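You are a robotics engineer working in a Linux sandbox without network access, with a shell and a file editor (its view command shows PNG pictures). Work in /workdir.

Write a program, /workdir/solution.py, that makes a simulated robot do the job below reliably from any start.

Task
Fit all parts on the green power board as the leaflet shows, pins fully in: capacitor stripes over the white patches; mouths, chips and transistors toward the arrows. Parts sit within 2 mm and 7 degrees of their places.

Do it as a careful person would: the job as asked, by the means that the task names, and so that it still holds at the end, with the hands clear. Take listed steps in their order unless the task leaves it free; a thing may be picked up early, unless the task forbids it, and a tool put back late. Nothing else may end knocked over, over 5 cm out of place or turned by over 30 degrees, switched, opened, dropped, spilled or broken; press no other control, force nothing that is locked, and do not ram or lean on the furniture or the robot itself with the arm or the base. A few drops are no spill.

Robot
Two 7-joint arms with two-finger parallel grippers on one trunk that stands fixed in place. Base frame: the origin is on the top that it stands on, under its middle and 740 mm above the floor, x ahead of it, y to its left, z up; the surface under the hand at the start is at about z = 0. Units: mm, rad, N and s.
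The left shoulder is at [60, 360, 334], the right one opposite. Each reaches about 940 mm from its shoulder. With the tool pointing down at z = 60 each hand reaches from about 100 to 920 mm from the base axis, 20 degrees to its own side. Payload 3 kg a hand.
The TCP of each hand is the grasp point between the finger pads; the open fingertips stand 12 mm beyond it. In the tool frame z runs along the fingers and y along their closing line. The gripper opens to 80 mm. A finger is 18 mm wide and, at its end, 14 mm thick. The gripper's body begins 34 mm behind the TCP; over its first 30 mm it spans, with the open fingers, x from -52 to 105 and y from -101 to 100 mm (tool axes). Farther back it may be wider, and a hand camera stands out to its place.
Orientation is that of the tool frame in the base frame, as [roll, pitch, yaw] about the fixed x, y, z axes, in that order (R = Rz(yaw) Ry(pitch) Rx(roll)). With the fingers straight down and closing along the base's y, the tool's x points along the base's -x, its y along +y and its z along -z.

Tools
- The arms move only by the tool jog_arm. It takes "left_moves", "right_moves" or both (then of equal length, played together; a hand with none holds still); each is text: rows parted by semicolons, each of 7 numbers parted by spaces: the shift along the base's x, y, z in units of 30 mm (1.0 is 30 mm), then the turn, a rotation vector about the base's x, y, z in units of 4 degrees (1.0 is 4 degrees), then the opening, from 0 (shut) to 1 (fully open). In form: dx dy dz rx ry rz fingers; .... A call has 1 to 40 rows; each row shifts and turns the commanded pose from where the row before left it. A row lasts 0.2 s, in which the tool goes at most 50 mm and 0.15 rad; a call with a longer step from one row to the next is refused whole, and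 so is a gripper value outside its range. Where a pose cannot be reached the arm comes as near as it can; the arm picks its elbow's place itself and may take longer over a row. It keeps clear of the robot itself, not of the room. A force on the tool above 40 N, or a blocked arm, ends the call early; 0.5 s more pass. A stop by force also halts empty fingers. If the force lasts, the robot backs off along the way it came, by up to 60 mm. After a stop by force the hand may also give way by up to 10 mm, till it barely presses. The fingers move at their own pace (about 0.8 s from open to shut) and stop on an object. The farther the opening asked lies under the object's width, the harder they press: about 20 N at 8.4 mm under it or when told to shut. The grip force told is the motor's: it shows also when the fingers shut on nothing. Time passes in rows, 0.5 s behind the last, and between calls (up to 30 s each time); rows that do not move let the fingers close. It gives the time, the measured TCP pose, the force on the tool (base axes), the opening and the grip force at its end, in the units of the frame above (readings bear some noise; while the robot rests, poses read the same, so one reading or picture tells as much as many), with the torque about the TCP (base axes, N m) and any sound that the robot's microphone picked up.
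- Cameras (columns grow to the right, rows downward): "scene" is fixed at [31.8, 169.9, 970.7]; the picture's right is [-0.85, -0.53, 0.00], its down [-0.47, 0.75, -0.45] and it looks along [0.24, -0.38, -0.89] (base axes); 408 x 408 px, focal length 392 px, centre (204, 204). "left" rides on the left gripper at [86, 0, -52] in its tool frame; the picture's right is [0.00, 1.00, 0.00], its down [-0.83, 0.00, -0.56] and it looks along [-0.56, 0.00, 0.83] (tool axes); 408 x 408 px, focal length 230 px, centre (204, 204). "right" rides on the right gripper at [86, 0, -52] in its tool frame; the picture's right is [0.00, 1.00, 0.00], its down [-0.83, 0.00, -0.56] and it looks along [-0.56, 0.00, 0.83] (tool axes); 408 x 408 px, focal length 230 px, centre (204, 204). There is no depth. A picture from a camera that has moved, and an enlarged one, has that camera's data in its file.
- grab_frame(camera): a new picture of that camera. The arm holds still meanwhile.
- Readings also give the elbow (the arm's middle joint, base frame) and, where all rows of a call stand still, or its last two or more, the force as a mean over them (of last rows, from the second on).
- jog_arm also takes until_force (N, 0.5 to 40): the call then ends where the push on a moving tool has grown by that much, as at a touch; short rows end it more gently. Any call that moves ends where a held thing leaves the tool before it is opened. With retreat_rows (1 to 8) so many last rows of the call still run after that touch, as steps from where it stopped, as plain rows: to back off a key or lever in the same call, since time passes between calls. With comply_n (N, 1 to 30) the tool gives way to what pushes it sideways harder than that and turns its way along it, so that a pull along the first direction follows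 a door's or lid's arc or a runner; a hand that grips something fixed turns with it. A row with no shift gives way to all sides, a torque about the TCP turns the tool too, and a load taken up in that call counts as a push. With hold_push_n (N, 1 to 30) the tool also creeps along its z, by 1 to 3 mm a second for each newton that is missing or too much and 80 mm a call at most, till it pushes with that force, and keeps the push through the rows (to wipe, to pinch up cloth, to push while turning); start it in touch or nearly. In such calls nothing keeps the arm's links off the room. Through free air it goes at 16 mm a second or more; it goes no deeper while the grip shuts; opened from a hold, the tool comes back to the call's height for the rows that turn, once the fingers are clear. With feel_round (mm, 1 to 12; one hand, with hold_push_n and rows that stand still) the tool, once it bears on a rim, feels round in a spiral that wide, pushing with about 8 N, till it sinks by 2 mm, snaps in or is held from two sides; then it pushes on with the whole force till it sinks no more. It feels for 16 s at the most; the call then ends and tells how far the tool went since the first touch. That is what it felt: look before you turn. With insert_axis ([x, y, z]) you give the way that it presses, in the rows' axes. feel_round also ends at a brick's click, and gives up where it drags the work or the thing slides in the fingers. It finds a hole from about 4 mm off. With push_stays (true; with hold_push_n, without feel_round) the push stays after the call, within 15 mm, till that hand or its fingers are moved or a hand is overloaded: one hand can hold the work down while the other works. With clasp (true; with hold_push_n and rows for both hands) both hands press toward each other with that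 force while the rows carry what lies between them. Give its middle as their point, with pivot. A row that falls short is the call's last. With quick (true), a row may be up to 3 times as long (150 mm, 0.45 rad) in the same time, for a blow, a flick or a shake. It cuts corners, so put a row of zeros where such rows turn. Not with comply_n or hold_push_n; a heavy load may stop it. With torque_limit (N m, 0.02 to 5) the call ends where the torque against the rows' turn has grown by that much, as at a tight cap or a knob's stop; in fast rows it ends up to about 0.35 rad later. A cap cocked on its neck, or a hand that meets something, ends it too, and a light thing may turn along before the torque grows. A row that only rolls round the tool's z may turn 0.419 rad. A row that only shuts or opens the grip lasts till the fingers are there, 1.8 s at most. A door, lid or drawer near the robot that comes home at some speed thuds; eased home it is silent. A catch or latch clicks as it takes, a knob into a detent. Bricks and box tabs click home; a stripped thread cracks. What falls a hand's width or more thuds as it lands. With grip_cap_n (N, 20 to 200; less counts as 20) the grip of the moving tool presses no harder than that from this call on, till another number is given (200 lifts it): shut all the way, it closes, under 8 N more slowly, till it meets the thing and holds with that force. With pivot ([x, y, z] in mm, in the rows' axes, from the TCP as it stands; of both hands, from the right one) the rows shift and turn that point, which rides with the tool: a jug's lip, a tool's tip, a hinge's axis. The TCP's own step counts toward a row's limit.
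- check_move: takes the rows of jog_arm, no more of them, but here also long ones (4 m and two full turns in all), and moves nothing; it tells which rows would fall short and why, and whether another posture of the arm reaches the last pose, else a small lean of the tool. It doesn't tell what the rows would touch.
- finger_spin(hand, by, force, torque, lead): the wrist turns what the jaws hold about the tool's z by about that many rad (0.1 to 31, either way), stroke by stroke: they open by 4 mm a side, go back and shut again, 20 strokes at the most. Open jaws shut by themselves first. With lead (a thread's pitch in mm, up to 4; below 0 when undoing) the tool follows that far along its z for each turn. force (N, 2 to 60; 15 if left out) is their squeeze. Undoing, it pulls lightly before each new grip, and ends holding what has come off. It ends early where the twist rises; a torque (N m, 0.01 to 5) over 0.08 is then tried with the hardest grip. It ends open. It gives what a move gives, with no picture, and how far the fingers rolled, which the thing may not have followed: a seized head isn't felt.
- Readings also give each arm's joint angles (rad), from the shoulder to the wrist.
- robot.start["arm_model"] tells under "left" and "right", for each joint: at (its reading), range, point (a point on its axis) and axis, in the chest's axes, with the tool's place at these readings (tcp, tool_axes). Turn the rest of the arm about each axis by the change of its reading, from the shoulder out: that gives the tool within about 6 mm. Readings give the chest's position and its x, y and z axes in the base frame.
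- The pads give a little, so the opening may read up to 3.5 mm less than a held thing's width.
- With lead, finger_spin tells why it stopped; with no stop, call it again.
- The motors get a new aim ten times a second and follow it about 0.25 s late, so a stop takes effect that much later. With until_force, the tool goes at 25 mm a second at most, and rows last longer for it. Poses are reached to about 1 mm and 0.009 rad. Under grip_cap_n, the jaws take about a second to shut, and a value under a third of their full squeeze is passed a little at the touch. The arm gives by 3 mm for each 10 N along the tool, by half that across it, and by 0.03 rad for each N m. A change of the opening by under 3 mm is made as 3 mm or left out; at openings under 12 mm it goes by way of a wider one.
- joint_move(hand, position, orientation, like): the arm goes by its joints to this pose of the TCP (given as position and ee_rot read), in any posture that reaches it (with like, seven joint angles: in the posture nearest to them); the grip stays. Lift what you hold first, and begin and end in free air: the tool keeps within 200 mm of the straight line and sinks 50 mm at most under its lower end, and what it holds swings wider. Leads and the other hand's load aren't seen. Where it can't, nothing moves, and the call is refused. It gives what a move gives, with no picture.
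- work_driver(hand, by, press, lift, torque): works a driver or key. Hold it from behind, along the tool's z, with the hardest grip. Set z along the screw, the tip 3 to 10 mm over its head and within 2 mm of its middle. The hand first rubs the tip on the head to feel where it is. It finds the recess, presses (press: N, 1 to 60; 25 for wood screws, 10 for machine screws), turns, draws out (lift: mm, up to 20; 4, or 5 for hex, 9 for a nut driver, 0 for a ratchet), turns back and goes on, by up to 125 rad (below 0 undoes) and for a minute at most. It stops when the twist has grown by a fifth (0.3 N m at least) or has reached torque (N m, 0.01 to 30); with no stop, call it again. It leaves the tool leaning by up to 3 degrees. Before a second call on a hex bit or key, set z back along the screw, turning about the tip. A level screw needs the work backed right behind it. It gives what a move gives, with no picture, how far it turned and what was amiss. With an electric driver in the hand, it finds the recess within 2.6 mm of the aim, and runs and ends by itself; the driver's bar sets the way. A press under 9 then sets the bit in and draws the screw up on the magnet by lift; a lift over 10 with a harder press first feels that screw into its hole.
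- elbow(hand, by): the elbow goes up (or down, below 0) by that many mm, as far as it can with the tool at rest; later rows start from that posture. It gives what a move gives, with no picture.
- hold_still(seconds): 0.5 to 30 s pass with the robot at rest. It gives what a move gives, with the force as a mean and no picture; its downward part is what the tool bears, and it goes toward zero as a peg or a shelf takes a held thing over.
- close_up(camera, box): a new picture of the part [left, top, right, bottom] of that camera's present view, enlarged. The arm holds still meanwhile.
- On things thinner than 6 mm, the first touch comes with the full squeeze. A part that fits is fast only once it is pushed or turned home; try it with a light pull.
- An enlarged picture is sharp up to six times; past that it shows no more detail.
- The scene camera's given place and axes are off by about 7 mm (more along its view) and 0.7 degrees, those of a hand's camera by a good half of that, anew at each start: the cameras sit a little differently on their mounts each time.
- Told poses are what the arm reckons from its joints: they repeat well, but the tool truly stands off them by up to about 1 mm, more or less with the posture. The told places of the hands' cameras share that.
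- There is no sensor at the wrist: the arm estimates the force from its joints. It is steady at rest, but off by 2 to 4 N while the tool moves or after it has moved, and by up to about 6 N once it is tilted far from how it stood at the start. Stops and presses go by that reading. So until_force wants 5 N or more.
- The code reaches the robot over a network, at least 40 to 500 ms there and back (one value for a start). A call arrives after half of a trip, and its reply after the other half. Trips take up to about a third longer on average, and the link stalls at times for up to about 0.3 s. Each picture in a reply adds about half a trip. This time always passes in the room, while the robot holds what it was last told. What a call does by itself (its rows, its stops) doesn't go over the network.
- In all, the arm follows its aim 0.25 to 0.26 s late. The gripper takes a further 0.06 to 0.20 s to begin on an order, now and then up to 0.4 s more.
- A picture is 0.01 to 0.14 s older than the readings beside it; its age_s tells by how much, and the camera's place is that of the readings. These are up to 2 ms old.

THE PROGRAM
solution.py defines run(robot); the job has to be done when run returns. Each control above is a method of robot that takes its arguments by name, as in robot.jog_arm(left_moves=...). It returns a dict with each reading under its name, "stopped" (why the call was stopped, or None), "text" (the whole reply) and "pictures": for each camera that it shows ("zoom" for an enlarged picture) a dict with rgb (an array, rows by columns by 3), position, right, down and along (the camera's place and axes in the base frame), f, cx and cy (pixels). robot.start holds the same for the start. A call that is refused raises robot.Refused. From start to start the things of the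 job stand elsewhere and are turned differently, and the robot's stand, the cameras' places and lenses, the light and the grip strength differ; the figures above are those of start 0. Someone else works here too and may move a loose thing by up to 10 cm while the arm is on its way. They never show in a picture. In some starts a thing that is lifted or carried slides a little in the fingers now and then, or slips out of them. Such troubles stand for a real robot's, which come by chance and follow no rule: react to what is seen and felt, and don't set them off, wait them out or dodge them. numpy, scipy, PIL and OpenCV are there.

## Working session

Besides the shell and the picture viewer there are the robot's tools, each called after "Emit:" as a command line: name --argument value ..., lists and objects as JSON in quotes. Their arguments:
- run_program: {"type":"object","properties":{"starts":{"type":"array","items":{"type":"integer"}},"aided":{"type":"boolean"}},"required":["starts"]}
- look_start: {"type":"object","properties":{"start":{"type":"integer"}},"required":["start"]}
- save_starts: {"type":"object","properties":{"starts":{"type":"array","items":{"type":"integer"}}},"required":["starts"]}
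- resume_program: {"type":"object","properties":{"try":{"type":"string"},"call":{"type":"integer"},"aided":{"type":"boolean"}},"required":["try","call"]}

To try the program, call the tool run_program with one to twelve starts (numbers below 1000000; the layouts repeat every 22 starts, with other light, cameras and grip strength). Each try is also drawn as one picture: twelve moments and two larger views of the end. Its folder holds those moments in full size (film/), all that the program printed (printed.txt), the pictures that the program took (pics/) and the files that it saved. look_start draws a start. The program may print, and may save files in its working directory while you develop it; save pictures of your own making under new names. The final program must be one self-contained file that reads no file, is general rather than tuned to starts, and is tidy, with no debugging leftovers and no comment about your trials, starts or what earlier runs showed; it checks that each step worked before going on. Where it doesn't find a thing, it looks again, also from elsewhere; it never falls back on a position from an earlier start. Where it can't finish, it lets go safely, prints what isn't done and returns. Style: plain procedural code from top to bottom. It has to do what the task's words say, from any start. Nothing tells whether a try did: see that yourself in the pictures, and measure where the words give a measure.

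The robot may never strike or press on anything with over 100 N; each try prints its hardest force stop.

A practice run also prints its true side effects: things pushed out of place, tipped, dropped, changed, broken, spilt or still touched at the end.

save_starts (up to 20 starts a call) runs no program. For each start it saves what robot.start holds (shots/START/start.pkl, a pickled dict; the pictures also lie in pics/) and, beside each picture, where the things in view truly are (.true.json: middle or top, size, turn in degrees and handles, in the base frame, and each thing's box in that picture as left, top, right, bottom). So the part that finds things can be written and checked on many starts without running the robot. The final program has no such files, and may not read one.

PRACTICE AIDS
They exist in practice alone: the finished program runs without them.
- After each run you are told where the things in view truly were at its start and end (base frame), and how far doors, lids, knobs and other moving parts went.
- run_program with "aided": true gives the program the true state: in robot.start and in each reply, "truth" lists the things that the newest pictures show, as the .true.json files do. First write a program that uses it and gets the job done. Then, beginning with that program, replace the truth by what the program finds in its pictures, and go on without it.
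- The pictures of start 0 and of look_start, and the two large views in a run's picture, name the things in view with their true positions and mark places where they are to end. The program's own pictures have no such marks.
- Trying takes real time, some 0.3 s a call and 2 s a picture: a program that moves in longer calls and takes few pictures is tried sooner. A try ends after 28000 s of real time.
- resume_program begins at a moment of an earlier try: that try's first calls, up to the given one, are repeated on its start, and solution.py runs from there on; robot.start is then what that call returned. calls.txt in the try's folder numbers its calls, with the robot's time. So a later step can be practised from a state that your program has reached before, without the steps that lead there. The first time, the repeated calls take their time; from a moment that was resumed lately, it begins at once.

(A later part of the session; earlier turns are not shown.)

```bash
cd /workdir && cat src/p6* src/p7*
```

```text
# ---------------------------------------------------------------- looking for the loose parts

SURVEY = [(-390, -160), (-390, 150), (-130, 150), (-130, -160), (130, -160), (130, 150), (390, 150), (390, -160)]
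FARTHER = [(-620, -160), (-620, 150), (-280, 300), (0, 0), (280, 300), (500, 0), (280, -330), (0, -300), (-280, -330)]
SEARCHES = [(SURVEY, (90, 70)), (FARTHER, (90, 70)), (SURVEY[::-1], (65, 55))]


def pixel_grid(view):
    return np.stack(np.meshgrid(*[np.arange(len(view["rgb"]))] * 2), -1)


def open_bench(view, lowest=10):
    """The pixels of a picture in which no furniture of at least this height hides the bench."""
    pixels = pixel_grid(view)
    return ~np.any([S["furniture"][map_cells(on_level(view, pixels, z))] > z for z in (lowest, 20, 45, 75, 100, 128, 180)
                    if z >= lowest], axis=0)


def things_in(view):
    """The pixels that show neither mat nor foam, without specks, seams and the holes in the foam."""
    scale = view["f"] / view["camera"][2, 3]
    mask = cv2.morphologyEx((view["bare"] < 0.3).astype(np.uint8), cv2.MORPH_CLOSE, disc(0.7 * scale))
    return cv2.morphologyEx(mask, cv2.MORPH_OPEN, disc(2.8 * scale))


def note_bench(view, without=None):
    """Enters in the maps where a picture shows foam and loose things, leaving out the part of one fit."""
    things, usable = things_in(view), open_bench(view).astype(np.uint8)
    i, j = map_cells(on_level(view, [(0, 0), (0, 407), (407, 0), (407, 407)], 0))
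    i, j = np.meshgrid(np.arange(i.min(), i.max() + 1), np.arange(j.min(), j.max() + 1), indexing="ij")
    cells = np.stack([i + MAP_CORNER[0], j + MAP_CORNER[1], np.full_like(i, FOAM_TOP)], -1)
    pixels = project(view, carry(S["board"], cells))
    seen = sample(usable, pixels, cv2.BORDER_CONSTANT) > 0
    known = seen & (sample(view["pads"] | (1 - things), pixels) > 0)
    S["foam"][i[known], j[known]] = sample(view["pads"], pixels)[known]
    if without:
        outline = project(view, carry(without["pose"], MODELS[without["kind"]]["corners"]))
        own = cv2.fillConvexPoly(np.zeros_like(things), cv2.convexHull(np.rint(outline).astype(np.int32)), 1)
        things[cv2.dilate(own, disc(3 * view["f"] / view["camera"][2, 3])) > 0] = 0
    S["clutter"][i[seen], j[seen]] = sample(things, pixels)[seen]


def spot_parts(view, kinds):
    """Rough fits of all parts of these kinds that a picture from far above may show."""
    scale = view["f"] / view["camera"][2, 3]
    things = things_in(view)
    things[cv2.dilate(cv2.morphologyEx(things, cv2.MORPH_OPEN, disc(24 * scale)), disc(scale)) > 0] = 0
    things *= open_bench(view)
    density = cv2.GaussianBlur(things.astype(np.float32), (0, 0), 5 * scale)
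    peaks = np.argwhere((density > 0.45) & (density == cv2.dilate(density, disc(12 * scale))))[:, ::-1]
    areas = {paint: cv2.boxFilter(likeness(view["rgb"], paint) * things, -1, (int(40 * scale),) * 2) * 1600 for paint in PAINTS}
    fits, done = [], []
    for pixel in peaks:
        spot = on_level(view, pixel, 12)
        if any(np.linalg.norm(spot - other) < 10 for other in done):
            continue
        done.append(spot)
        for kind in kinds:
            if any(areas[paint][pixel[1], pixel[0]] > least for paint, least in MARKS[kind]):
                rough = match_templates(kind, view, spot, 14, RESTING)[:2]
                tries = [refine(kind, set_down(kind, T, view["camera"][:3, 3]), [view], (3, 2), trust=ON_BENCH) for _, T in rough]
                fits.append(max(tries, key=lambda f: f["score"]))
    return [f for f in fits if f["colours"] > 0.1]


def middle_of(fit):
    return carry(fit["pose"], MODELS[fit["kind"]]["middle"])


def quality(fit):
    return fit["colours"] + 2 * fit["edges"]


def sort_out(fits):
    """The fits, the best first, with a mark on those whose place a better one explains."""
    kept = []
    for fit in sorted(fits, key=lambda f: -f["score"]):
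        near = [other for other in kept if np.linalg.norm((middle_of(fit) - middle_of(other))[:2]) < 14]
        if all(other["kind"] != fit["kind"] for other in near):
            kept.append(dict(fit, rival=bool(near)))
    return sorted(kept, key=lambda f: f["rival"] - quality(f))


def convincing(fit):
    return fit["colours"] > 0.05 and fit["edges"] > 0.25


def scan(target, kinds, elevations=(90, 70), distance=400):
    """Looks over a stretch of the bench and notes the parts of these kinds that lie there."""
    view = look(target, distance, distance / 2, elevations)
    if view:
        note_bench(view)
        S["seen"] = sort_out(S["seen"] + spot_parts(view, kinds))
        map_heights()


def survey(kinds, spots, **options):
    S["seen"] = [fit for fit in S["seen"] if fit["kind"] not in kinds]
    for x, y in spots:
        scan(carry(S["board"], [x, y, 0]), kinds, **options)


def examine(candidate):
    """A close look at a part that was seen from afar: its likeliest fits and the picture, or None if it is not there."""
    kind, spot = candidate["kind"], middle_of(candidate)
    S["seen"] = [fit for fit in S["seen"] if fit is not candidate]
    view = look(spot, 230, 80, (90, 75, 60))
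    for reach in (16, 60) if view else ():
        fits = recognise(kind, view, spot, reach)
        if convincing(fits[0]):
            S["seen"] = [f for f in S["seen"] if np.linalg.norm((middle_of(f) - middle_of(fits[0]))[:2]) > 12]
            note_bench(view, fits[0])
            map_heights()
            return fits, view
    return None


def locate(kind):
    """Finds a loose part of this kind, looking farther and farther afield."""
    for stage in range(5):
        tried = []
        while candidate := next((fit for fit in S["seen"] if fit["kind"] == kind), None):
            if found := examine(candidate):
                return found
            tried.append(middle_of(candidate))
            if len(tried) == 1 and stage == 0:
                scan(tried[0] * [1, 1, 0], [kind], distance=330)
        if stage < len(SEARCHES):
            survey([kind], SEARCHES[stage][0], elevations=SEARCHES[stage][1])
    return None

# ---------------------------------------------------------------- choosing grips
# A grip is a dict: the tool's pose in the part's frame, the part's width there, and a cost.

STANDOFF = 45  # from here the hand looks at a part before it closes in
APPROACH = 110  # from here it comes straight at the other hand
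HOVER = 44  # a part's height over its place, clear of all that is fitted
SPARE = 9  # how much wider than a part the fingers are while it changes hands
RELEASE = 5  # how much they open over the board


def pad_contact(kind, pose):
    """The grip with this tool pose, centred on the part, or None if the pads would not hold there."""
    skin = MODELS[kind]["skin"]
    x, y, z = carry(inverse(pose), skin[:, :3]).T
    passed = (np.abs(x) < 9.8) & (z < 12.5)
    if passed.sum() < 20:
        return None
    low, high = y[passed].min(), y[passed].max()
    facing, pad = skin[:, 3:6] @ pose[:3, 1], (np.abs(x) < 9) & (z < 12) & (z > -8)
    flat = np.c_[skin[:, :3] @ np.cross(pose[:3, 1], [0, 0, 1]), skin[:, 2]]
    patches = [flat[pad & (y > high - 1.4) & (facing > 0.9)], flat[pad & (y < low + 1.4) & (facing < -0.9)]]
    if min(map(len, patches)) < 8:
        return None
    first, last = np.maximum(*(p.min(0) for p in patches)) - 0.5, np.minimum(*(p.max(0) for p in patches)) + 0.5
    across, upward = last - first
    if across < 4 or upward < 5 or kind in ROUND and min(-first[0], last[0]) < 3:
        return None
    cost = max(7 - across, 0) / 4 + max(16 - across, 0) / 40 + max(13 - upward, 0) / 10
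    return dict(pose=pose @ shift(0, (low + high) / 2, 0), width=high - low, cost=cost)


def grip_poses(kind, slants, levels):
    """Tool poses that come at the part's axis at these slants from its top, and at these levels."""
    for closing, slant, level in itertools.product(range(0, 360, 15 if kind in ROUND else 90), slants, levels):
        yield turn("z", closing) @ shift(0, 0, level) @ turn("y", slant) @ DOWN @ shift(0, 0, -6), slant


def hand_room(T, opening, margin):
    """How far the hand is over what lies under it, with this margin round the fingers."""
    return min(headroom(carry(T, finger_skin(opening)), margin), headroom(carry(T, PALM_SKIN), 3))


def seat_effort(hand, number, grip):
    """What it costs to set a part into its place with this grip, or None if that can't be done."""
    seat = S["board"] @ place_pose(number) @ grip["pose"]
    if seat[2, 2] > -0.8 or hand_room(seat, grip["width"] + RELEASE, 1) < 1.2:
        return None
    work = effort(hand, [seat, shift(0, 0, HOVER) @ seat])
    return None if work is None else work + 0.5 * (hand_room(seat, grip["width"] + RELEASE, 3) < 1.2)


def seating_grips(number):
    """The grips from the top with which either hand can set a part into its place, the best first."""
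    kind, found = PLACES[number][0], []
    for pose, slant in grip_poses(kind, (0, -12, 12, -24, 24), np.arange(9, 2 * MODELS[kind]["middle"][2], 2.5)):
        grip = pad_contact(kind, pose)
        for hand in HANDS if grip else ():
            work = seat_effort(hand, number, grip)
            if work is not None:
                found.append(dict(grip, hand=hand, cost=grip["cost"] + work + abs(slant) / 25))
    return sorted(found, key=lambda grip: grip["cost"])


def pick_cost(hand, pose, grip):
    """The grip with its opening and its cost for taking up a part that lies at this pose, or None."""
    T = pose @ grip["pose"]
    lean = angle(T[:3, 2], [0, 0, -1])
    for spare, margin, extra in ((10, 3, 0), (7, 3, 0.2), (6, 1, 0.6), (4, 1, 1.2)) if lean < 52 else ():
        if all(hand_room(back(T, d), grip["width"] + spare, margin) > 0.9 for d in (0, 12, 25, STANDOFF)):
            work = effort(hand, [T, back(T, STANDOFF), shift(0, 0, 45) @ T])
            if work is None:
                return None
            return dict(grip, hand=hand, opening=grip["width"] + spare, cost=grip["cost"] + work + extra + (lean / 35) ** 2)
    return None


def picking_grips(kind, pose):
    """All grips with which either hand can take up a part as it lies, the best first."""
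    height, found = 2 * MODELS[kind]["middle"][2], []
    slants = [sign * slant for slant in (15, 30, 45, 60, 75, 90, 100, 110, 120, 135, 160) for sign in (1, -1)] + [0, 180]
    for grip_pose, slant in grip_poses(kind, slants, (-2.5, 0, height / 2, height - 8, height)):
        T = pose @ grip_pose
        if T[2, 2] > -0.62:
            continue
        width = (pad_contact(kind, grip_pose) or {"width": None})["width"]
        for margin in (3, 1) if width else ():
            short = 1.2 - min(headroom(carry(T, finger_skin(width + spare)), margin) for spare in (0, 5, 10 if margin == 3 else 6))
            grip = short < 9 and pad_contact(kind, back(grip_pose, max(short, 0) / -T[2, 2]))
            options = [pick_cost(hand, pose, grip) for hand in HANDS] if grip else []
            if any(options):
                found += filter(None, options)
                break
    return sorted(found, key=lambda grip: grip["cost"])


def rough_grips(kind, pose):
    """Grips from any side, which hold a part just well enough to move it out of a tight spot."""
    model, found = MODELS[kind], []
    points = carry(pose, np.vstack([model["skin"][:, :3], model["pins"], model["tips"]]))
    middle = carry(pose, model["middle"])
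    for heading, lean, aside in itertools.product(range(0, 360, 10), (0, -15, -25, 15, 30), (0, -7, 7)):
        T = placed(turn("z", heading) @ turn("y", lean) @ DOWN, middle) @ shift(aside, 0, -7)
        along = np.abs(T[:3, 1] @ pose[:3, :3])
        askew = np.degrees(np.arccos(min(1, max(along[2], np.hypot(*along[:2]) if kind in ROUND else along[:2].max()))))
        x, y, z = carry(inverse(T), points).T
        passed = (np.abs(x) < 10) & (z < 13)
        if passed.sum() < 20:
            continue
        low, high = y[passed].min(), y[passed].max()
        T = T @ shift(0, (low + high) / 2, 0)
        short = max(0, 1.2 - min(headroom(carry(T, finger_skin(high - low + spare)), 1) for spare in (0, 6))) / -T[2, 2]
        pad = (np.abs(x) < 9) & (z + short < 10.5)
        if short < 9 and (pad & (y < low + 1.5)).any() and (pad & (y > high - 1.5)).any():
            cost = 2 + (askew / 22) ** 2 + short / 4 + abs(aside) / 10 + 1.5 * (along[2] > 0.7)
            grip = dict(pose=inverse(pose) @ back(T, short), width=high - low, cost=cost, rough=True)
            found += filter(None, [pick_cost(hand, pose, grip) for hand in HANDS])
    return sorted(found, key=lambda grip: grip["cost"])


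def box_distance(points, boxes):
    return np.maximum(boxes[:, 0::2] - points[:, None], points[:, None] - boxes[:, 1::2]).max(2).min()


def hands_fit(giving, taking):
    """Whether two hands can hold one part with these grips, and come and go without touching."""
    for palms in (False, True):
        for still, moving in ((giving, taking), (taking, giving)):
            points = np.vstack([finger_skin(still["width"])] + [PALM_SKIN] * palms)
            boxes = np.vstack([finger_boxes(moving["width"], moving["width"] + SPARE)] + [PALM] * palms) - [0, 0, 0, 0, 40, 0]
            if box_distance(carry(inverse(moving["pose"]) @ still["pose"], points), boxes) < 2:
                return False
    return True


def finger_clash(giving, taking):
    """A quick test that sorts out most pairs of grips: whether the fingertips are in each other's way."""
    tips = [(x, y * (giving["width"] / 2 + 7), z) for x in (-9, 9) for y in (-1, 1) for z in (0, 6, 12)]
    boxes = finger_boxes(taking["width"], taking["width"] + SPARE)
    return box_distance(carry(inverse(taking["pose"]) @ giving["pose"], tips), boxes) < 2


def best_taking(giving, seating):
    """The best of the seating grips with which the other hand can take a part over."""
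    for taking in seating:
        if taking["hand"] != giving["hand"] and not finger_clash(giving, taking) and hands_fit(giving, taking):
            return taking
    return None


def choose_grip(kind, pose, seating, failed):
    """The best grip for a loose part. Its "use" tells whether it can seat the part, hand it over, or only move it."""
    def fresh(grip):
        return all(grip["hand"] != other["hand"] or apart(pose @ grip["pose"], other["at"])[1] > 12 for other in failed)

    direct = [pick_cost(grip["hand"], pose, grip) for grip in seating]
    options = [dict(grip, use="seat") for grip in direct if grip and fresh(grip)]
    picking = list(filter(fresh, picking_grips(kind, pose)))
    options += [dict(grip, use="move", cost=grip["cost"] + 4) for grip in picking[:1]]
    for grip in [grip for grip in picking if grip["pose"][2, 2] > -0.3 and grip["pose"][2, 0] < 0][:40]:
        if grip["cost"] + 0.5 + seating[0]["cost"] > min(option["cost"] for option in options):
            break
        taking = best_taking(grip, seating)
        if taking:
            options.append(dict(grip, use="hand over", cost=grip["cost"] + taking["cost"] + 0.5))
    options = options or [dict(grip, use="move") for grip in rough_grips(kind, pose) if fresh(grip)]
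    return min(options, key=lambda grip: grip["cost"], default=None)


def choose_slide(kind, pose, failed):
    """For a part that no grip gets at: a hand, and its poses at both ends of a way on which it can slide the part."""
    H, points = S["heights"][0], carry(pose, MODELS[kind]["skin"][::3, :3])
    middle, ground = carry(pose, MODELS[kind]["middle"]), max(points[:, 2].min(), 0) + 3
    tall, low = (cv2.distanceTransform((H < z).astype(np.uint8), cv2.DIST_L2, 5) for z in (60, ground))
    ways = []
    for heading, length in itertools.product(range(0, 360, 15), (20, 35, 50, 70)):
        way = carry(turn("z", heading), [length, 0, 0])
        if all(H[map_cells(points + way * k)].max() < ground for k in np.linspace(12 / length, 1, 6)):
            cell = map_cells(middle + way)
            ways.append((length / 400 - min(tall[cell] / 110, 1) - min(low[cell] / 45, 1), way))
    tops = points[points[:, 2] > points[:, 2].max() - 2.5]
    tops = [tops[np.argmin(np.linalg.norm(tops - middle - carry(turn("z", h), [r, 0, 0]), axis=1))]
            for r, h in [(0, 0)] + [(r, h) for r in (7, 12) for h in range(0, 360, 60)]]
    for _, way in sorted(ways, key=lambda item: item[0])[len(failed):][:12]:
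        for top, lean, heading in itertools.product(tops, (0, -15, -25, 20), range(0, 360, 15)):
            T = placed(turn("z", heading) @ turn("y", lean) @ DOWN, top) @ shift(-9 * np.sign(lean), 0, -12)
            poses = [shift(0, 0, STANDOFF) @ T, T, shift(*way / 2) @ T, shift(*way) @ T, shift(*way + [0, 0, STANDOFF]) @ T]
            if all(hand_room(P, 0, 1) > 2.5 for P in poses):
                works = {hand: effort(hand, poses) for hand in HANDS}
                hands = sorted((hand for hand in HANDS if works[hand] is not None), key=works.get)
                if hands:
                    return hands[0], T, way
    return None


def rest_spot(hand, kind, grip, seating):
    """A pose of the tool at which it can leave the held part on free ground, to be taken up better from there."""
    pose = tool(hand) @ inverse(grip["pose"])
    up, rests_at = pose[2, :3], []
    sides = [unit(up * [1, 1, 0])] if kind in ROUND else [sign * axis for axis in np.eye(3)[:2] for sign in (1, -1)]
    for side in [np.eye(3)[2], *sides]:
        rest = pose @ twist(unit(np.cross(side, up)) * np.radians(angle(side, up)))
        if (rest @ grip["pose"])[2, 2] < -0.75 and np.linalg.norm(side) > 0.5:
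            rests_at.append(rest)
    spots = carry(S["board"], [(x * sign, y, 0) for x in (280, 240, 320) for sign in (1, -1) for y in (35, -10, 80, -170)])
    spots = [p for p in spots if np.ptp(S["heights"][20][map_cells(p + BALL * 22)]) < 1 and S["heights"][0][map_cells(p)] < 10]
    fallback = None
    for spot, rest, heading in itertools.product(sorted(spots, key=lambda p: np.hypot(p[0] - 400, p[1]))[:8],
                                                 rests_at or [pose], (0, 90, -90, 180, 45, -45)):
        there = placed(turn("z", heading) @ rest, spot) @ shift(*-MODELS[kind]["middle"])
        body, tips = (carry(there, MODELS[kind][key][:, :3])[:, 2].min() for key in ("skin", "tips"))
        there = shift(0, 0, max(S["heights"][0][map_cells(spot)] - body, -tips)) @ there
        T = there @ grip["pose"]
        T = shift(0, 0, max(0, 1.5 - hand_room(T, grip["width"] + SPARE, 3))) @ T
        if T[2, 3] - (there @ grip["pose"])[2, 3] < 10 and effort(hand, [T, shift(0, 0, STANDOFF) @ T]) is not None:
            fallback = fallback or (T, there)
            if seating is None or (choose_grip(kind, there, seating, []) or {"use": "move"})["use"] != "move":
                return T, there
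    return fallback


def meeting(poses):
    """A pose of a part at which each hand can take its pose relative to it (given by hand), or None."""
    a, b = poses["left"][:3, 2], poses["right"][:3, 2]
    across = unit(b - a)
    up = unit(np.cross(np.cross(across, -a - b + 0.01 * poses["left"][:3, 0]), across))
    level = np.eye(4)
    level[:3, :3] = np.cross(across, up), across, up
    spots = carry(S["board"], [(x, y, 150) for x in (-280, -230, -330, 280, 230, 330) for y in (35, 90)])
    best = (np.inf, None)
    for spot in sorted(spots, key=lambda p: np.hypot(p[0] - 400, p[1])):
        for heading, pitch, roll in itertools.product((0, -25, 25), (0, -25), (0, -20, 20)):
            part = placed(turn("z", heading) @ turn("y", pitch) @ turn("x", roll) @ level, spot)
            ways = {hand: [part @ poses[hand], back(part @ poses[hand], APPROACH)] for hand in HANDS}
            q = {hand: [posture(hand, T) for T in ways[hand]] for hand in HANDS}
            if any(angles is None for hand in HANDS for angles in q[hand]):
                continue
            if all(hand_is_clear(hand, T, 20) and arm_is_clear(hand, angles) for hand in HANDS for T, angles in zip(ways[hand], q[hand])):
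                cost = max(strain(hand, angles) + 3 * np.abs(angles - q[hand][0]).max() ** 4 for hand in HANDS for angles in q[hand])
                cost += (abs(heading) + abs(pitch) + abs(roll)) / 150
                if cost < best[0] and arm_is_clear("left", q["left"][1], q["right"][0]):
                    best = (cost, part)
        if best[0] < 0.5:
            break
    return best[1]
```

```bash
cd /workdir && cat src/p8* dev/dbg.py dev/e3.py dev/x1.py dev/load.py dev/o.py dev/p.py
```

```text
# ---------------------------------------------------------------- taking a part up

def set_fingers(hand, opening):
    S["opening"][hand] = min(opening, 80)
    command("jog_arm", **{hand + "_moves": "0 0 0 0 0 0 %.4f" % (S["opening"][hand] / 80)})


def holds(hand, grip):
    """Whether the shut fingers stand about as wide as the part is."""
    if grip.get("rough"):
        return gap(hand) > 5
    return max(grip["width"] - 5, 1.5) < gap(hand) < grip["width"] + 3


def rise(hand, height):
    return follow(hand, [shift(0, 0, height) @ S["aim"][hand]], step=15)


def let_go(hand, spare):
    set_fingers(hand, max(gap(hand) + 2 + spare, 13))
    S["held"][hand] = None


def remember(kind, pose):
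    """Notes a loose part as the first of its kind to be looked at, and as a thing in the way."""
    S["seen"].insert(0, dict(kind=kind, pose=pose, score=500, colours=1, edges=1, rival=False))
    footprint = np.zeros(MAP_SIZE, np.float32)
    draw_part(footprint, kind, shift(0, 0, 5) @ pose)
    S["clutter"][footprint > 0] = 1
    map_heights()


def close_in(fits, view, seating, failed):
    """Brings a hand over a part and looks again from there; gives the grip and the part's pose, or None."""
    kind, pose = fits[0]["kind"], fits[0]["pose"]
    views = [dict(view, slack=0.5 * np.eye(3))]
    grip = choose_grip(kind, pose, seating, failed)
    for _ in range(5):
        if grip is None:
            break
        hand = grip["hand"]
        work_with(hand)
        if not travel(hand, back(pose @ grip["pose"], STANDOFF)):
            failed.append(dict(grip, at=pose @ grip["pose"]))
            grip = choose_grip(kind, pose, seating, failed)
            continue
        set_fingers(hand, grip["opening"])
        views = [views[0], photograph(hand, middle_of(fits[0]), 36)]
        fits = [best_twin(max((refine(kind, fit["pose"], views) for fit in fits), key=merit), views, 5)]
        if not convincing(judge(kind, fits[0]["pose"], views[1:])):
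            break
        pose = fits[0]["pose"]
        grip = choose_grip(kind, pose, seating, failed)
        if grip and grip["hand"] == hand and apart(tool(hand), back(pose @ grip["pose"], STANDOFF))[1] < 35:
            return grip, pose
    return None


def pick_up(grip, kind, pose):
    """Closes the hand on a part and lifts it; tells whether the hand holds it."""
    hand, T = grip["hand"], pose @ grip["pose"]
    S["opening"][hand] = min(grip["opening"], 80)
    if not travel(hand, back(T, STANDOFF)):
        return False
    set_fingers(hand, grip["opening"])
    follow(hand, [T], step=5, until_force=12)
    if apart(tool(hand), T)[0] < 2.5:
        set_fingers(hand, 0)
        if holds(hand, grip):
            S["held"][hand] = kind
            rise(hand, STANDOFF)
            if holds(hand, grip):
                return True
            S["held"][hand] = None
            return False
        set_fingers(hand, grip["opening"])
    follow(hand, [back(T, STANDOFF)], step=15)
    return False


def slide(kind, pose, failed):
    """Presses lightly on a part with the shut fingers and draws it out of a tight spot; gives its new pose."""
    plan = choose_slide(kind, pose, failed)
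    if plan is None:
        return pose
    hand, T, way = plan
    work_with(hand)
    set_fingers(hand, 0)
    if not travel(hand, shift(0, 0, STANDOFF) @ T):
        return pose
    follow(hand, [shift(0, 0, 5) @ T], step=10, until_force=10)
    if not follow(hand, [shift(0, 0, -3) @ T], step=1, until_force=5):
        follow(hand, [shift(0, 0, -0.5) @ S["aim"][hand], shift(*way + [0, 0, -0.5]) @ S["aim"][hand]], step=4, until_force=18)
        pose = shift(*(tool(hand)[:2, 3] - T[:2, 3]), 0) @ pose
    rise(hand, STANDOFF)
    return pose


def put_down(grip, kind, seating):
    """Leaves the held part on free ground."""
    hand = grip["hand"]
    T, pose = rest_spot(hand, kind, grip, seating) or (None, None)
    work_with(hand)
    if T is None or not travel(hand, shift(0, 0, STANDOFF) @ T):
        return False
    follow(hand, [shift(0, 0, 12) @ T], step=12)
    follow(hand, [shift(0, 0, 0.3) @ T], step=2, until_force=7)
    let_go(hand, SPARE)
    follow(hand, [back(S["aim"][hand], STANDOFF)], step=15)
    remember(kind, pose)
    return True


# ---------------------------------------------------------------- the part in the hand

def held_view(holder, camera, kind, grip):
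    """A picture of the held part by either hand's camera, in the frame of the tool that holds it."""
    view = photograph(camera, carry(tool(holder) @ inverse(grip["pose"]), MODELS[kind]["middle"]), 33)
    T = inverse(tool(holder))
    return dict(view, camera=T @ view["camera"], blinds=[(T @ B, pack) for B, pack in view["blinds"]],
                slack=T[:3, :3] * (camera != holder))


def measure_held(kind, grip, views):
    """The grip as the pictures show it, or None if they don't show the part in the fingers."""
    guess, trust = inverse(grip["pose"]), (3, 1, 3, 0.1, 0.3, 0.3)
    fit = refine(kind, guess, views, trust=trust)
    if fit["edges"] < 0.45:
        slips = [shift(x, 0, z + 6) @ turn("y", degrees) @ shift(0, 0, -6) @ guess
                 for x, z in ((0, 0), (5, 0), (-5, 0), (0, 5), (0, -5)) for degrees in (0, -20, 20, -40, 40)]
        slips = sorted((refine(kind, T, views, (3, 2), trust=trust) for T in slips), key=lambda f: -f["score"])
        fit = max(fit, refine(kind, slips[0]["pose"], views, trust=trust), key=lambda f: f["score"])
    fit = best_twin(fit, views, 10, (0,), trust=trust)
    return dict(grip, pose=inverse(fit["pose"])) if convincing(fit) else None


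def meet(holder, grip, other_pose):
    """Brings the held part to where the other hand can get to this pose on it, and that hand near."""
    other = OTHER[holder]
    station = meeting({holder: grip["pose"], other: other_pose})
    if station is None:
        return False
    if apart(S["aim"][holder], station @ grip["pose"])[1] > 20 or apart(S["aim"][holder], station @ grip["pose"])[0] > 30:
        work_with(holder)
    return travel(holder, station @ grip["pose"]) and travel(other, back(station @ other_pose, APPROACH), False)


def hand_over(grip, kind, seating):
    """Passes the part to the other hand. Gives the grip of whichever hand holds it then, or None."""
    giver, taker = grip["hand"], OTHER[grip["hand"]]
    grip = measure_held(kind, grip, [held_view(giver, giver, kind, grip)]) or grip
    for _ in range(3):
        taking = best_taking(grip, seating)
        if not holds(giver, grip) or taking is None or not meet(giver, grip, taking["pose"]):
            break
        S["opening"][taker] = taking["width"] + SPARE
        follow(taker, [back(S["aim"][taker], STANDOFF - APPROACH)], step=20)
        measured = measure_held(kind, grip, [held_view(giver, camera, kind, grip) for camera in HANDS])
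        if measured is None:
            break
        grip, taking = measured, best_taking(measured, seating)
        T = taking and tool(giver) @ inverse(grip["pose"]) @ taking["pose"]
        if taking and apart(tool(taker), T)[1] < 25:
            S["opening"][taker] = taking["width"] + SPARE
            follow(taker, [back(T, 25)], step=12)
            follow(taker, [T], step=5, until_force=12)
            if apart(tool(taker), T)[0] < 2.5:
                set_fingers(taker, 0)
                if holds(taker, taking):
                    S["held"][taker] = kind
                    let_go(giver, SPARE - 2)
                    follow(giver, [back(S["aim"][giver], 30), back(S["aim"][giver], APPROACH)], step=20)
                    return taking if holds(taker, taking) else None
                set_fingers(taker, taking["width"] + SPARE)
        follow(taker, [back(S["aim"][taker], APPROACH)], step=20)
    return grip if holds(giver, grip) else None


def inspect(grip, kind):
    """Shows the held part to the other hand's camera from two sides; gives the true grip, or None."""
    holder, viewer = grip["hand"], OTHER[grip["hand"]]
    foot = inverse(grip["pose"])[2, 3]
    poses = [shift(0, 0, foot + 12) @ turn("x", 180) @ turn("z", side) @ turn("y", -100) @ DOWN @ shift(0, 0, -45)
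             for side in range(0, 360, 15)]
    near = inverse(tool(holder)) @ tool(viewer)
    for V in [min(poses, key=lambda V: apart(V, near)[1])] * int(np.linalg.norm(near[:3, 3]) < 200) + poses[6::12] + poses[::12]:
        if meet(holder, grip, grip["pose"] @ V):
            break
    else:
        return None
    S["opening"][viewer] = 60
    follow(viewer, [back(S["aim"][viewer], -APPROACH)], step=30)
    views = [held_view(holder, camera, kind, grip) for camera in (holder, viewer)]
    ends = S["arms"][holder]["range"][6]
    roll = -150 if joints(holder)[6] > ends.mean() else 150
    follow(holder, [S["aim"][holder] @ turn("z", roll * k) for k in (0.5, 1)])
    views.append(held_view(holder, viewer, kind, grip))
    follow(viewer, [back(S["aim"][viewer], APPROACH)], step=30)
    measured = holds(holder, grip) and measure_held(kind, grip, views)
    return dict(measured, seen=own_fit(kind, measured, views[0])) if measured else None


def own_fit(kind, grip, view):
    """The part's pose in the hand as that hand's camera alone has it."""
    return refine(kind, inverse(grip["pose"]), [view], (2, 1.2, 0.7), trust=(0.5, 0.5, 0.5, 0.02, 0.02, 0.02))


# ---------------------------------------------------------------- setting a part into its place

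def sight_place(hand, number, grip):
    """The place's pose as this arm reckons it here, from the rings round its holes."""
    board = S["board of"][hand]
    place = board @ place_pose(number)
    hover = shift(0, 0, HOVER) @ place @ grip["pose"]
    aside = (place[:3, 3] - (hover @ S["mount"][hand])[:3, 3]) * [1, 1, 0]
    free = [n for n in range(len(PLACES)) if n not in S["fitted"]]
    expected = carry(board, holes(free))
    expected = expected[np.linalg.norm(expected - place[:3, 3], axis=1) < 45]
    for share in (0.9, 0.6, 0.3, 0):
        T = shift(*aside * share + [0, 0, 12]) @ hover
        row = project(dict(S["lens"][hand], camera=T @ S["mount"][hand]), place[:3, 3])[1]
        if (row > 35 and hand_is_clear(hand, T, 6) or share == 0) and effort(hand, [T]) is not None and travel(hand, T):
            rings = find_rings(photograph(hand, place[:3, 3], 42), place[:3, 3], 50)
            i, j = pair_up(expected, rings, 3.5, 0.7)
            if len(i):
                return shift(*(rings[j] - expected[i]).mean(0)) @ place
    return place


def settle(hand, T):
    """Moves to a pose and takes out what the joints' play leaves over."""
    follow(hand, [T], step=12)
    for _ in range(2):
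        error = (T[:3, 3] - tool(hand)[:3, 3]) * [1, 1, 0]
        if np.linalg.norm(error) > 0.25:
            follow(hand, [shift(*0.8 * error) @ S["aim"][hand]])


def peck(hand, seat):
    """Lowers the part till it touches, at spot after spot, until its pins go in; tells whether they did."""
    offsets = [(0, 0), *arc(0.9, step=60, end=300), *arc(1.7, start=15, step=30)]
    for x, y in offsets:
        T = shift(x, y, 0) @ seat
        follow(hand, [placed(T, [*S["aim"][hand][:2, 3], T[2, 3] + PIN_LENGTH + 2])])
        settle(hand, shift(0, 0, PIN_LENGTH + 2) @ T)
        for force in (6, 9):
            follow(hand, [placed(T, [*S["aim"][hand][:2, 3], T[2, 3] - 2.5])], step=1, until_force=force)
            height = tool(hand)[2, 3] - seat[2, 3]
            if height < 1 or PIN_LENGTH - 1.5 < height < PIN_LENGTH + 0.5:
                break
        if height < 2:
            return True
    return False


def set_in(grip, kind, number):
    """Takes the held part to its place and lowers it in; tells whether it went in."""
    hand = grip["hand"]
    work_with(hand)
    seat = sight_place(hand, number, grip) @ grip["pose"]
    if not travel(hand, shift(0, 0, HOVER) @ seat) or not holds(hand, grip):
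        return False
    now = own_fit(kind, grip, held_view(hand, hand, kind, grip))
    moved, turned = apart(grip["seen"]["pose"], now["pose"])
    if moved > 0.8 or turned > 2.5 or now["edges"] < 0.6 * grip["seen"]["edges"]:
        return False
    if follow(hand, [shift(0, 0, 14) @ seat], step=8, until_force=12) and peck(hand, seat):
        let_go(hand, RELEASE - 1)
        rise(hand, HOVER + 6)
        return True
    follow(hand, [placed(seat, [*S["aim"][hand][:2, 3], seat[2, 3] + HOVER])], step=12)
    return False


def sits(number, view):
    """Whether a picture shows the part fully down in its place and the right way round."""
    kind, place = PLACES[number][0], S["board of"][view["hand"]] @ place_pose(number)
    others = [(S["board of"][view["hand"]] @ place_pose(n), MODELS[PLACES[n][0]]["pack"]) for n in S["fitted"] if n != number]
    view = dict(view, blinds=view["blinds"] + [(T, pack) for T, pack in others if apart(T, place)[0] < 75])
    fit = refine(kind, place, [view], trust=(0.15, 0.15, 3, 0.03, 0.03, 0.03))
    turned = judge(kind, fit["pose"] @ turn("z", 180), [view])
    moved, tilted = apart(fit["pose"], place)
    return convincing(fit) and moved < 2 and tilted < 6 and turned["score"] < fit["score"] + 10


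def fit_part(number):
    """Finds a part for this place and fits it, starting over where a step goes wrong."""
    kind, failed, slides = PLACES[number][0], [], []
    seating = seating_grips(number)
    for _ in range(10 if seating else 0):
        found = locate(kind)
        if found is None:
            return False
        fits, view = found
        pose = fits[0]["pose"]
        if choose_grip(kind, pose, seating, failed) is None:
            remember(kind, slide(kind, pose, slides))
            slides.append(pose)
            continue
        grip, pose = close_in(fits, view, seating, failed) or (None, pose)
        if grip is None or not pick_up(grip, kind, pose):
            failed += [dict(grip, at=pose @ grip["pose"])] if grip else []
            remember(kind, pose)
            continue
        failed, use = [], grip["use"]
        if use == "hand over":
            grip = hand_over(grip, kind, seating)
        for _ in range(3 if use != "move" else 0):
            if grip is None or grip.get("use") == "hand over":
                break
            measured = inspect(grip, kind)
            if measured is None or seat_effort(grip["hand"], number, measured) is None:
                grip = measured or grip
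                break
            grip = measured
            if set_in(grip, kind, number):
                S["fitted"].append(number)
                map_heights()
                place = S["board"] @ place_pose(number)
                if sits(number, photograph(grip["hand"], carry(place, MODELS[kind]["middle"]), 36)):
                    return True
                return None
        if grip and holds(grip["hand"], grip):
            if not put_down(grip, kind, seating):
                return False
        else:
            S["held"] = {hand: None for hand in HANDS}
            remember(kind, pose)
    return False


def prepare(robot):
    """Finds the board, learns the cameras' mounts and looks over the bench."""
    S.update({"robot": robot, "reading": robot.start, "working": "right", "fitted": [], "seen": [], "board of": {}})
    S.update(held={hand: None for hand in HANDS}, aim={hand: tool(hand) for hand in HANDS},
             opening={hand: gap(hand) for hand in HANDS})
    read_arm_model()
    read_mounts()
    choose_parks(430, -370)
    for hand in HANDS:
        park(hand)
    if not find_board():
        return False
    choose_parks(430, max(S["board"][1, 3] - 400, -740))
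    map_furniture()
    map_heights()
    if not all(calibrate(hand) for hand in HANDS[::-1]):
        return False
    S["board"] = S["board of"]["right"]
    map_furniture()
    map_heights()
    survey(list(SHAPES), SURVEY)
    return True

import time as _t, pickle as _pk, collections as _co, traceback as _tb
np.set_printoptions(precision=2,suppress=True,linewidth=160)
_T=_co.defaultdict(lambda:[0,0.]); _LOG=open('log.txt','w'); _PICS=[]; _EV=[]; _D=[0]
def log(*a): print('%4d %5.0f'%(S.get('calls',0),S['reading']['t']),'  '*_D[0],*a,file=_LOG,flush=True)
_command=command
def command(name,**k):
    t=_t.time()
    try: r=_command(name,**k); S['calls']=S.get('calls',0)+1
    except S['robot'].Refused as e:
        log('REFUSED',name,k.get('hand'),np.round(k.get('position',0)),np.round(k.get('orientation',0),2),np.round(k.get('like',0),2),str(e)[:60]); _EV.append(('refused',k,{h:joints(h) for h in HANDS})); raise
    finally: _T[name][0]+=1; _T[name][1]+=_t.time()-t
    if r.get('truth') is not None: S['truth']=r['truth']
    if r.get('stopped') and 'as much as was asked' not in r['stopped']: log('STOP',name,r['stopped'][:130]); print('STOP',S['calls'],r['stopped'][:100])
    import re
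    m=re.search(r'[^.\n]*(thud|sound|click|crack)[^.\n]*',r.get('text',''))
    if m: log('SOUND',m.group(0)[:120])
    return r
_photograph=photograph
def photograph(hand,target,radius):
    v=_photograph(hand,target,radius); v['n']=len(_PICS)
    d={k:x for k,x in v.items() if k not in('bare','pads')}
    _PICS.append(dict(d,rgb=v['rgb'].astype(np.uint8),truth=S.get('truth'),target=np.array(target),tag=S.get('tag'),call=S['calls'],joints={h:joints(h) for h in HANDS},tools={h:tool(h) for h in HANDS},gaps={h:gap(h) for h in HANDS})); return v
def _slim(x):
    if isinstance(x,dict): return {k:_slim(v) for k,v in x.items() if k not in('rgb','bare','pads')}
    if isinstance(x,(list,tuple)): return [_slim(v) for v in x[:6]]
    return x
def _say(x):
    if isinstance(x,dict) and 'score' in x and 'pins' in x: return '<%s %s t%.0f s%.0f c%.2f e%.2f p%.2f>'%(x['kind'][:9],middle_of(x).round(1),angle(x['pose'][:3,2],[0,0,1]),x['score'],x['colours'],x['edges'],x['pins'])
    if isinstance(x,dict) and 'width' in x: return '{%s %s w%.1f%s c%.2f %s sl%.0f cl%.0f}'%(x.get('hand'),x.get('use','B')+'R'*bool(x.get('rough')),x['width'],'+%.0f'%(x['opening']-x['width']) if 'opening' in x else '',x['cost'],x['pose'][:3,3].round(1),angle(x['pose'][:3,2],[0,0,-1]),np.degrees(np.arctan2(-x['pose'][0,1],x['pose'][1,1])))
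    if isinstance(x,dict) and 'camera' in x: return 'pic%d'%x['n']
    if isinstance(x,np.ndarray): return str((x[:3,3] if x.shape==(4,4) else x).round(1))
    if isinstance(x,(list,tuple)): return '['+' '.join(_say(v) for v in x[:3])+']' if len(x)<5 and not(x and isinstance(x[0],dict) and 'score' in x[0]) else '[%d %s]'%(len(x),_say(x[0]))
    return str(x)
def _wrap(name,args=(),tag=False,only=None):
    f=globals()[name]
    def g(*a,**k):
        old=S.get('tag'); t=_t.process_time(); c=S.get('calls',0)
        if tag: S['tag']=name
        _D[0]+=1
        try: r=f(*a,**k)
        finally: _D[0]-=1; S['tag']=old
        if only is None or only(r):
            log(name,*[_say(a[i]) for i in args],'->',_say(r),'gaps %.1f %.1f'%(gap('left'),gap('right')) if tag else '','cpu%.0f'%(_t.process_time()-t) if _t.process_time()-t>3 else '')
            _EV.append((name,_slim(a),_slim(r),c,S.get('calls',0),list(S['fitted'])))
        return r
    globals()[name]=g
for _n,_a in (('survey',()),('scan',(0,)),('examine',(0,)),('close_in',()),('pick_up',(0,)),('slide',(0,1)),('put_down',()),('hand_over',()),('inspect',()),('set_in',(2,)),('sight_place',()),('peck',()),('sits',(0,1)),('fit_part',(0,)),('calibrate',(0,))): _wrap(_n,_a,True)
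for _n,_a in (('choose_grip',()),('measure_held',(1,2)),('own_fit',(2,)),('convincing',(0,)),('choose_slide',()),('seating_grips',(0,))): _wrap(_n,_a)
for _n,_a in (('travel',(0,1)),('meet',(0,)),('meeting',()),('holds',(0,1)),('rest_spot',())): _wrap(_n,_a,only=lambda r:r is None or r is False or r is np.False_)
_follow=follow
def follow(hand,poses,step=42.,**o):
    r=_follow(hand,poses,step,**o)
    if S.get('tag') in('peck','slide') or not r: log('follow',hand,r,o,'off',difference(poses[-1],tool(hand))[:3].round(2),'at',tool(hand)[:3,3].round(2),'F',S['reading'][hand+'_wrist_force'])
    return r
def _dump():
    print('times',{k:(v[0],round(v[1])) for k,v in _T.items()},'sim',S['reading']['t'],'cpu',round(_t.process_time()))
    _pk.dump(dict(pics=_PICS,ev=_EV,S={k:v for k,v in S.items() if k in('board','board of','mount','balance','arms','lens','park','parked joints')}),open('dump.pkl','wb'))
SILK=np.array([1.,1,1])
def run(robot):
    try:
        print(prepare(robot))
        for f in S['seen']:
            if not f['rival']: log('seen',_say(f))
        res=[]
        for n in NUMBERS:
            try: res.append(fit_part(n))
            except Exception: log(_tb.format_exc()); print(_tb.format_exc()[-600:]); break
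            if any(S['held'].values()): break
        print(res)
        for h in HANDS: park(h)
    finally:
        _dump()
NUMBERS=[0,1,4,8,12,17]
def restore(robot,run):
    import glob
    D=_pk.load(open(glob.glob(f'/workdir/runs/{run}*/dump.pkl')[0],'rb'))
    S.update(D['S']); S.update({"robot": robot, "reading": robot.start, "working": "right", "fitted": [], "seen": [], 'calls':0})
    S.update(held={hand: None for hand in HANDS}, aim={hand: tool(hand) for hand in HANDS}, opening={hand: gap(hand) for hand in HANDS})
    map_furniture(); map_heights()
def say(t,h): print(t,tool(h)[:3,3].round(1),S['reading'][h+'_wrist_force'],round(S['reading'][OTHER[h]+'_wrist_force'][2],1),gap(h),(S['reading'].get('stopped') or '')[:60])
def run(robot):
    restore(robot,'013_start4'); ims=[]
    def pic(h='left'): ims.append(robot.grab_frame(camera=h)['pictures'][h]['rgb'].copy())
    def dz(h,z,q=0,**k):
        follow(h,[shift(0,0,z)@S['aim'][h]],**k)
        if not q: say('dz%s'%z,h)
    set_fingers('right',0)
    T=placed(turn('z',-90)@turn('y',10)@DOWN,[350,60,8+13])
    print(park('right'),travel('right',shift(0,0,45)@T),joints('right'),arm_room('right',joints('right'),joints('left')))
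    dz('left',-45,step=5); set_fingers('left',0)
    dz('right',-40,step=8); dz('right',-5,step=2); dz('right',-3,step=1)
    for i in range(7): dz('left',3,step=1)
    pic(); dz('left',20,step=5); pic()
    dz('right',60,1,step=10); park('right')
    follow('left',[shift(-60,-20,0)@S['aim']['left']]); dz('left',-31,1,step=5)
    for i in range(6): dz('left',-2,step=1)
    pic(); dz('left',25,step=5); pic()
    cv2.imwrite('m.png',np.hstack(ims)[...,::-1])
    dz('left',100,1); out=[]
    import re
    rng=np.random.default_rng(1)
    travel('left',placed(DOWN,[400,-120,150]))
    while len(out)<160:
        a=rng.uniform(-.6,1.9); r=rng.uniform(110,230)
        T=placed(turn('z',rng.uniform(0,360))@turn('y',rng.uniform(-25,45))@DOWN,[60+r*np.cos(a),-360+r*np.sin(a),rng.choice([15,60,150,280])])
        q=posture('left',T)
        if q is None or np.abs(q-joints('left')).max()>2.4: continue
        H=S.pop('heights'); room=arm_room('left',q,joints('right')); S['heights']=H
        if not -25<room<60: continue
        d=difference(S['aim']['left'],T)
        t=robot.check_move(left_moves=' '.join('%.4f'%x for x in np.r_[d[:3]/30,np.degrees(d[3:])/4,0]))['text']
        out.append((room,T,q,t))
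    _pk.dump((out,joints('right')),open('o.pkl','wb'))
import glob as _g,time
exec(open('/workdir/dev/o.py').read())
for _f in sorted(_g.glob('/workdir/src/p*.py')): exec(compile(open(_f).read(),_f,'exec'))
SILK=np.ones(3)
NAMES={'blue relay':'relay','yellow film capacitor':'film capacitor','large transformer':'transformer','red control card':'control card'}
def V(p): return mark_bench(dict(p,rgb=p["rgb"].astype(np.float32),blinds=p.get("blinds",[(S["board"],CARRIER)])))
def world(D):
    S.update(D['S']); S['fitted']=[]; S['seen']=[]; map_furniture(); [note_bench(V(p)) for p in D['pics'] if p['tag']=='survey']; map_heights()
def overlay(fit,view,size=300,rad=32,draw=True,gam=.75):
    m=MODELS[fit['kind']]; view=shifted(view,fit['wobble']); c=carry(fit['pose'],m['middle']); px=project(view,c); s=size/2/(view['f']*rad/np.linalg.norm(c-view['camera'][:3,3]))
    A=np.array([[s,0,size/2-s*px[0]],[0,s,size/2-s*px[1]]]); im=cv2.warpAffine(view['rgb'],A,(size,size),flags=cv2.INTER_CUBIC); im=(255*(np.clip(im,0,255)/255)**gam).astype(np.uint8)
    if draw:
      for me,col in ((measure_edges,(0,255,255)),(measure_pins,(255,0,255))):
        r=me(m,fit['pose'],view,.6)
        for p,e,o in zip(project(view,r[:,:3])@A[:,:2].T+A[:,2],r[:,7],r[:,6]):
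            cv2.circle(im,(int(p[0]*16),int(p[1]*16)),12,col if e>.25 and abs(o)<.4 else (255,60,0),-1,cv2.LINE_AA,4)
      cv2.putText(im,'%.0f c%.2f e%.2f p%.2f'%(fit['score'],fit['colours'],fit['edges'],fit['pins']),(2,12),0,.42,(255,255,255))
    return im
def desc(f):
    T=f['pose']; return '%-16s %s tilt %.0f sc %.0f c%.2f e%.2f p%.2f'%(f['kind'],carry(T,MODELS[f['kind']]['middle']-[0,0,2.2]).round(1),angle(T[:3,2],[0,0,1]),f['score'],f['colours'],f['edges'],f['pins'])
import pickle,sys,numpy as np,cv2
np.set_printoptions(precision=2,suppress=True,linewidth=170)
def show(im,n='a'): cv2.imwrite(f'/workdir/v/{n}.png',np.clip(im,0,255).astype(np.uint8)[...,::-1] if im.ndim==3 else np.clip(im,0,255).astype(np.uint8))
def mont(ims,cols,n='a'):
    ims=list(ims)
    while len(ims)%cols: ims.append(ims[0]*0)
    show(np.vstack([np.hstack(ims[i:i+cols]) for i in range(0,len(ims),cols)]),n)
def dump(run):
    import glob
    return pickle.load(open(glob.glob(f'/workdir/runs/{run}*/dump.pkl')[0],'rb'))
exec(open('/workdir/dev/o.py').read())
D=dump(sys.argv[1]); ims=[]; cols=int(sys.argv[2]); sz=min(408,1224//cols)
for n in sys.argv[3:]:
    p=D['pics'][int(n)]; im=cv2.resize((255*(p['rgb']/255.)**.75).astype(np.uint8),(sz,sz),interpolation=cv2.INTER_AREA)
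    cv2.putText(im,'%s %s %s'%(n,p['hand'][0],p['tag']),(2,14),0,.5,(255,255,0)); ims.append(im)
mont(ims,cols)
```

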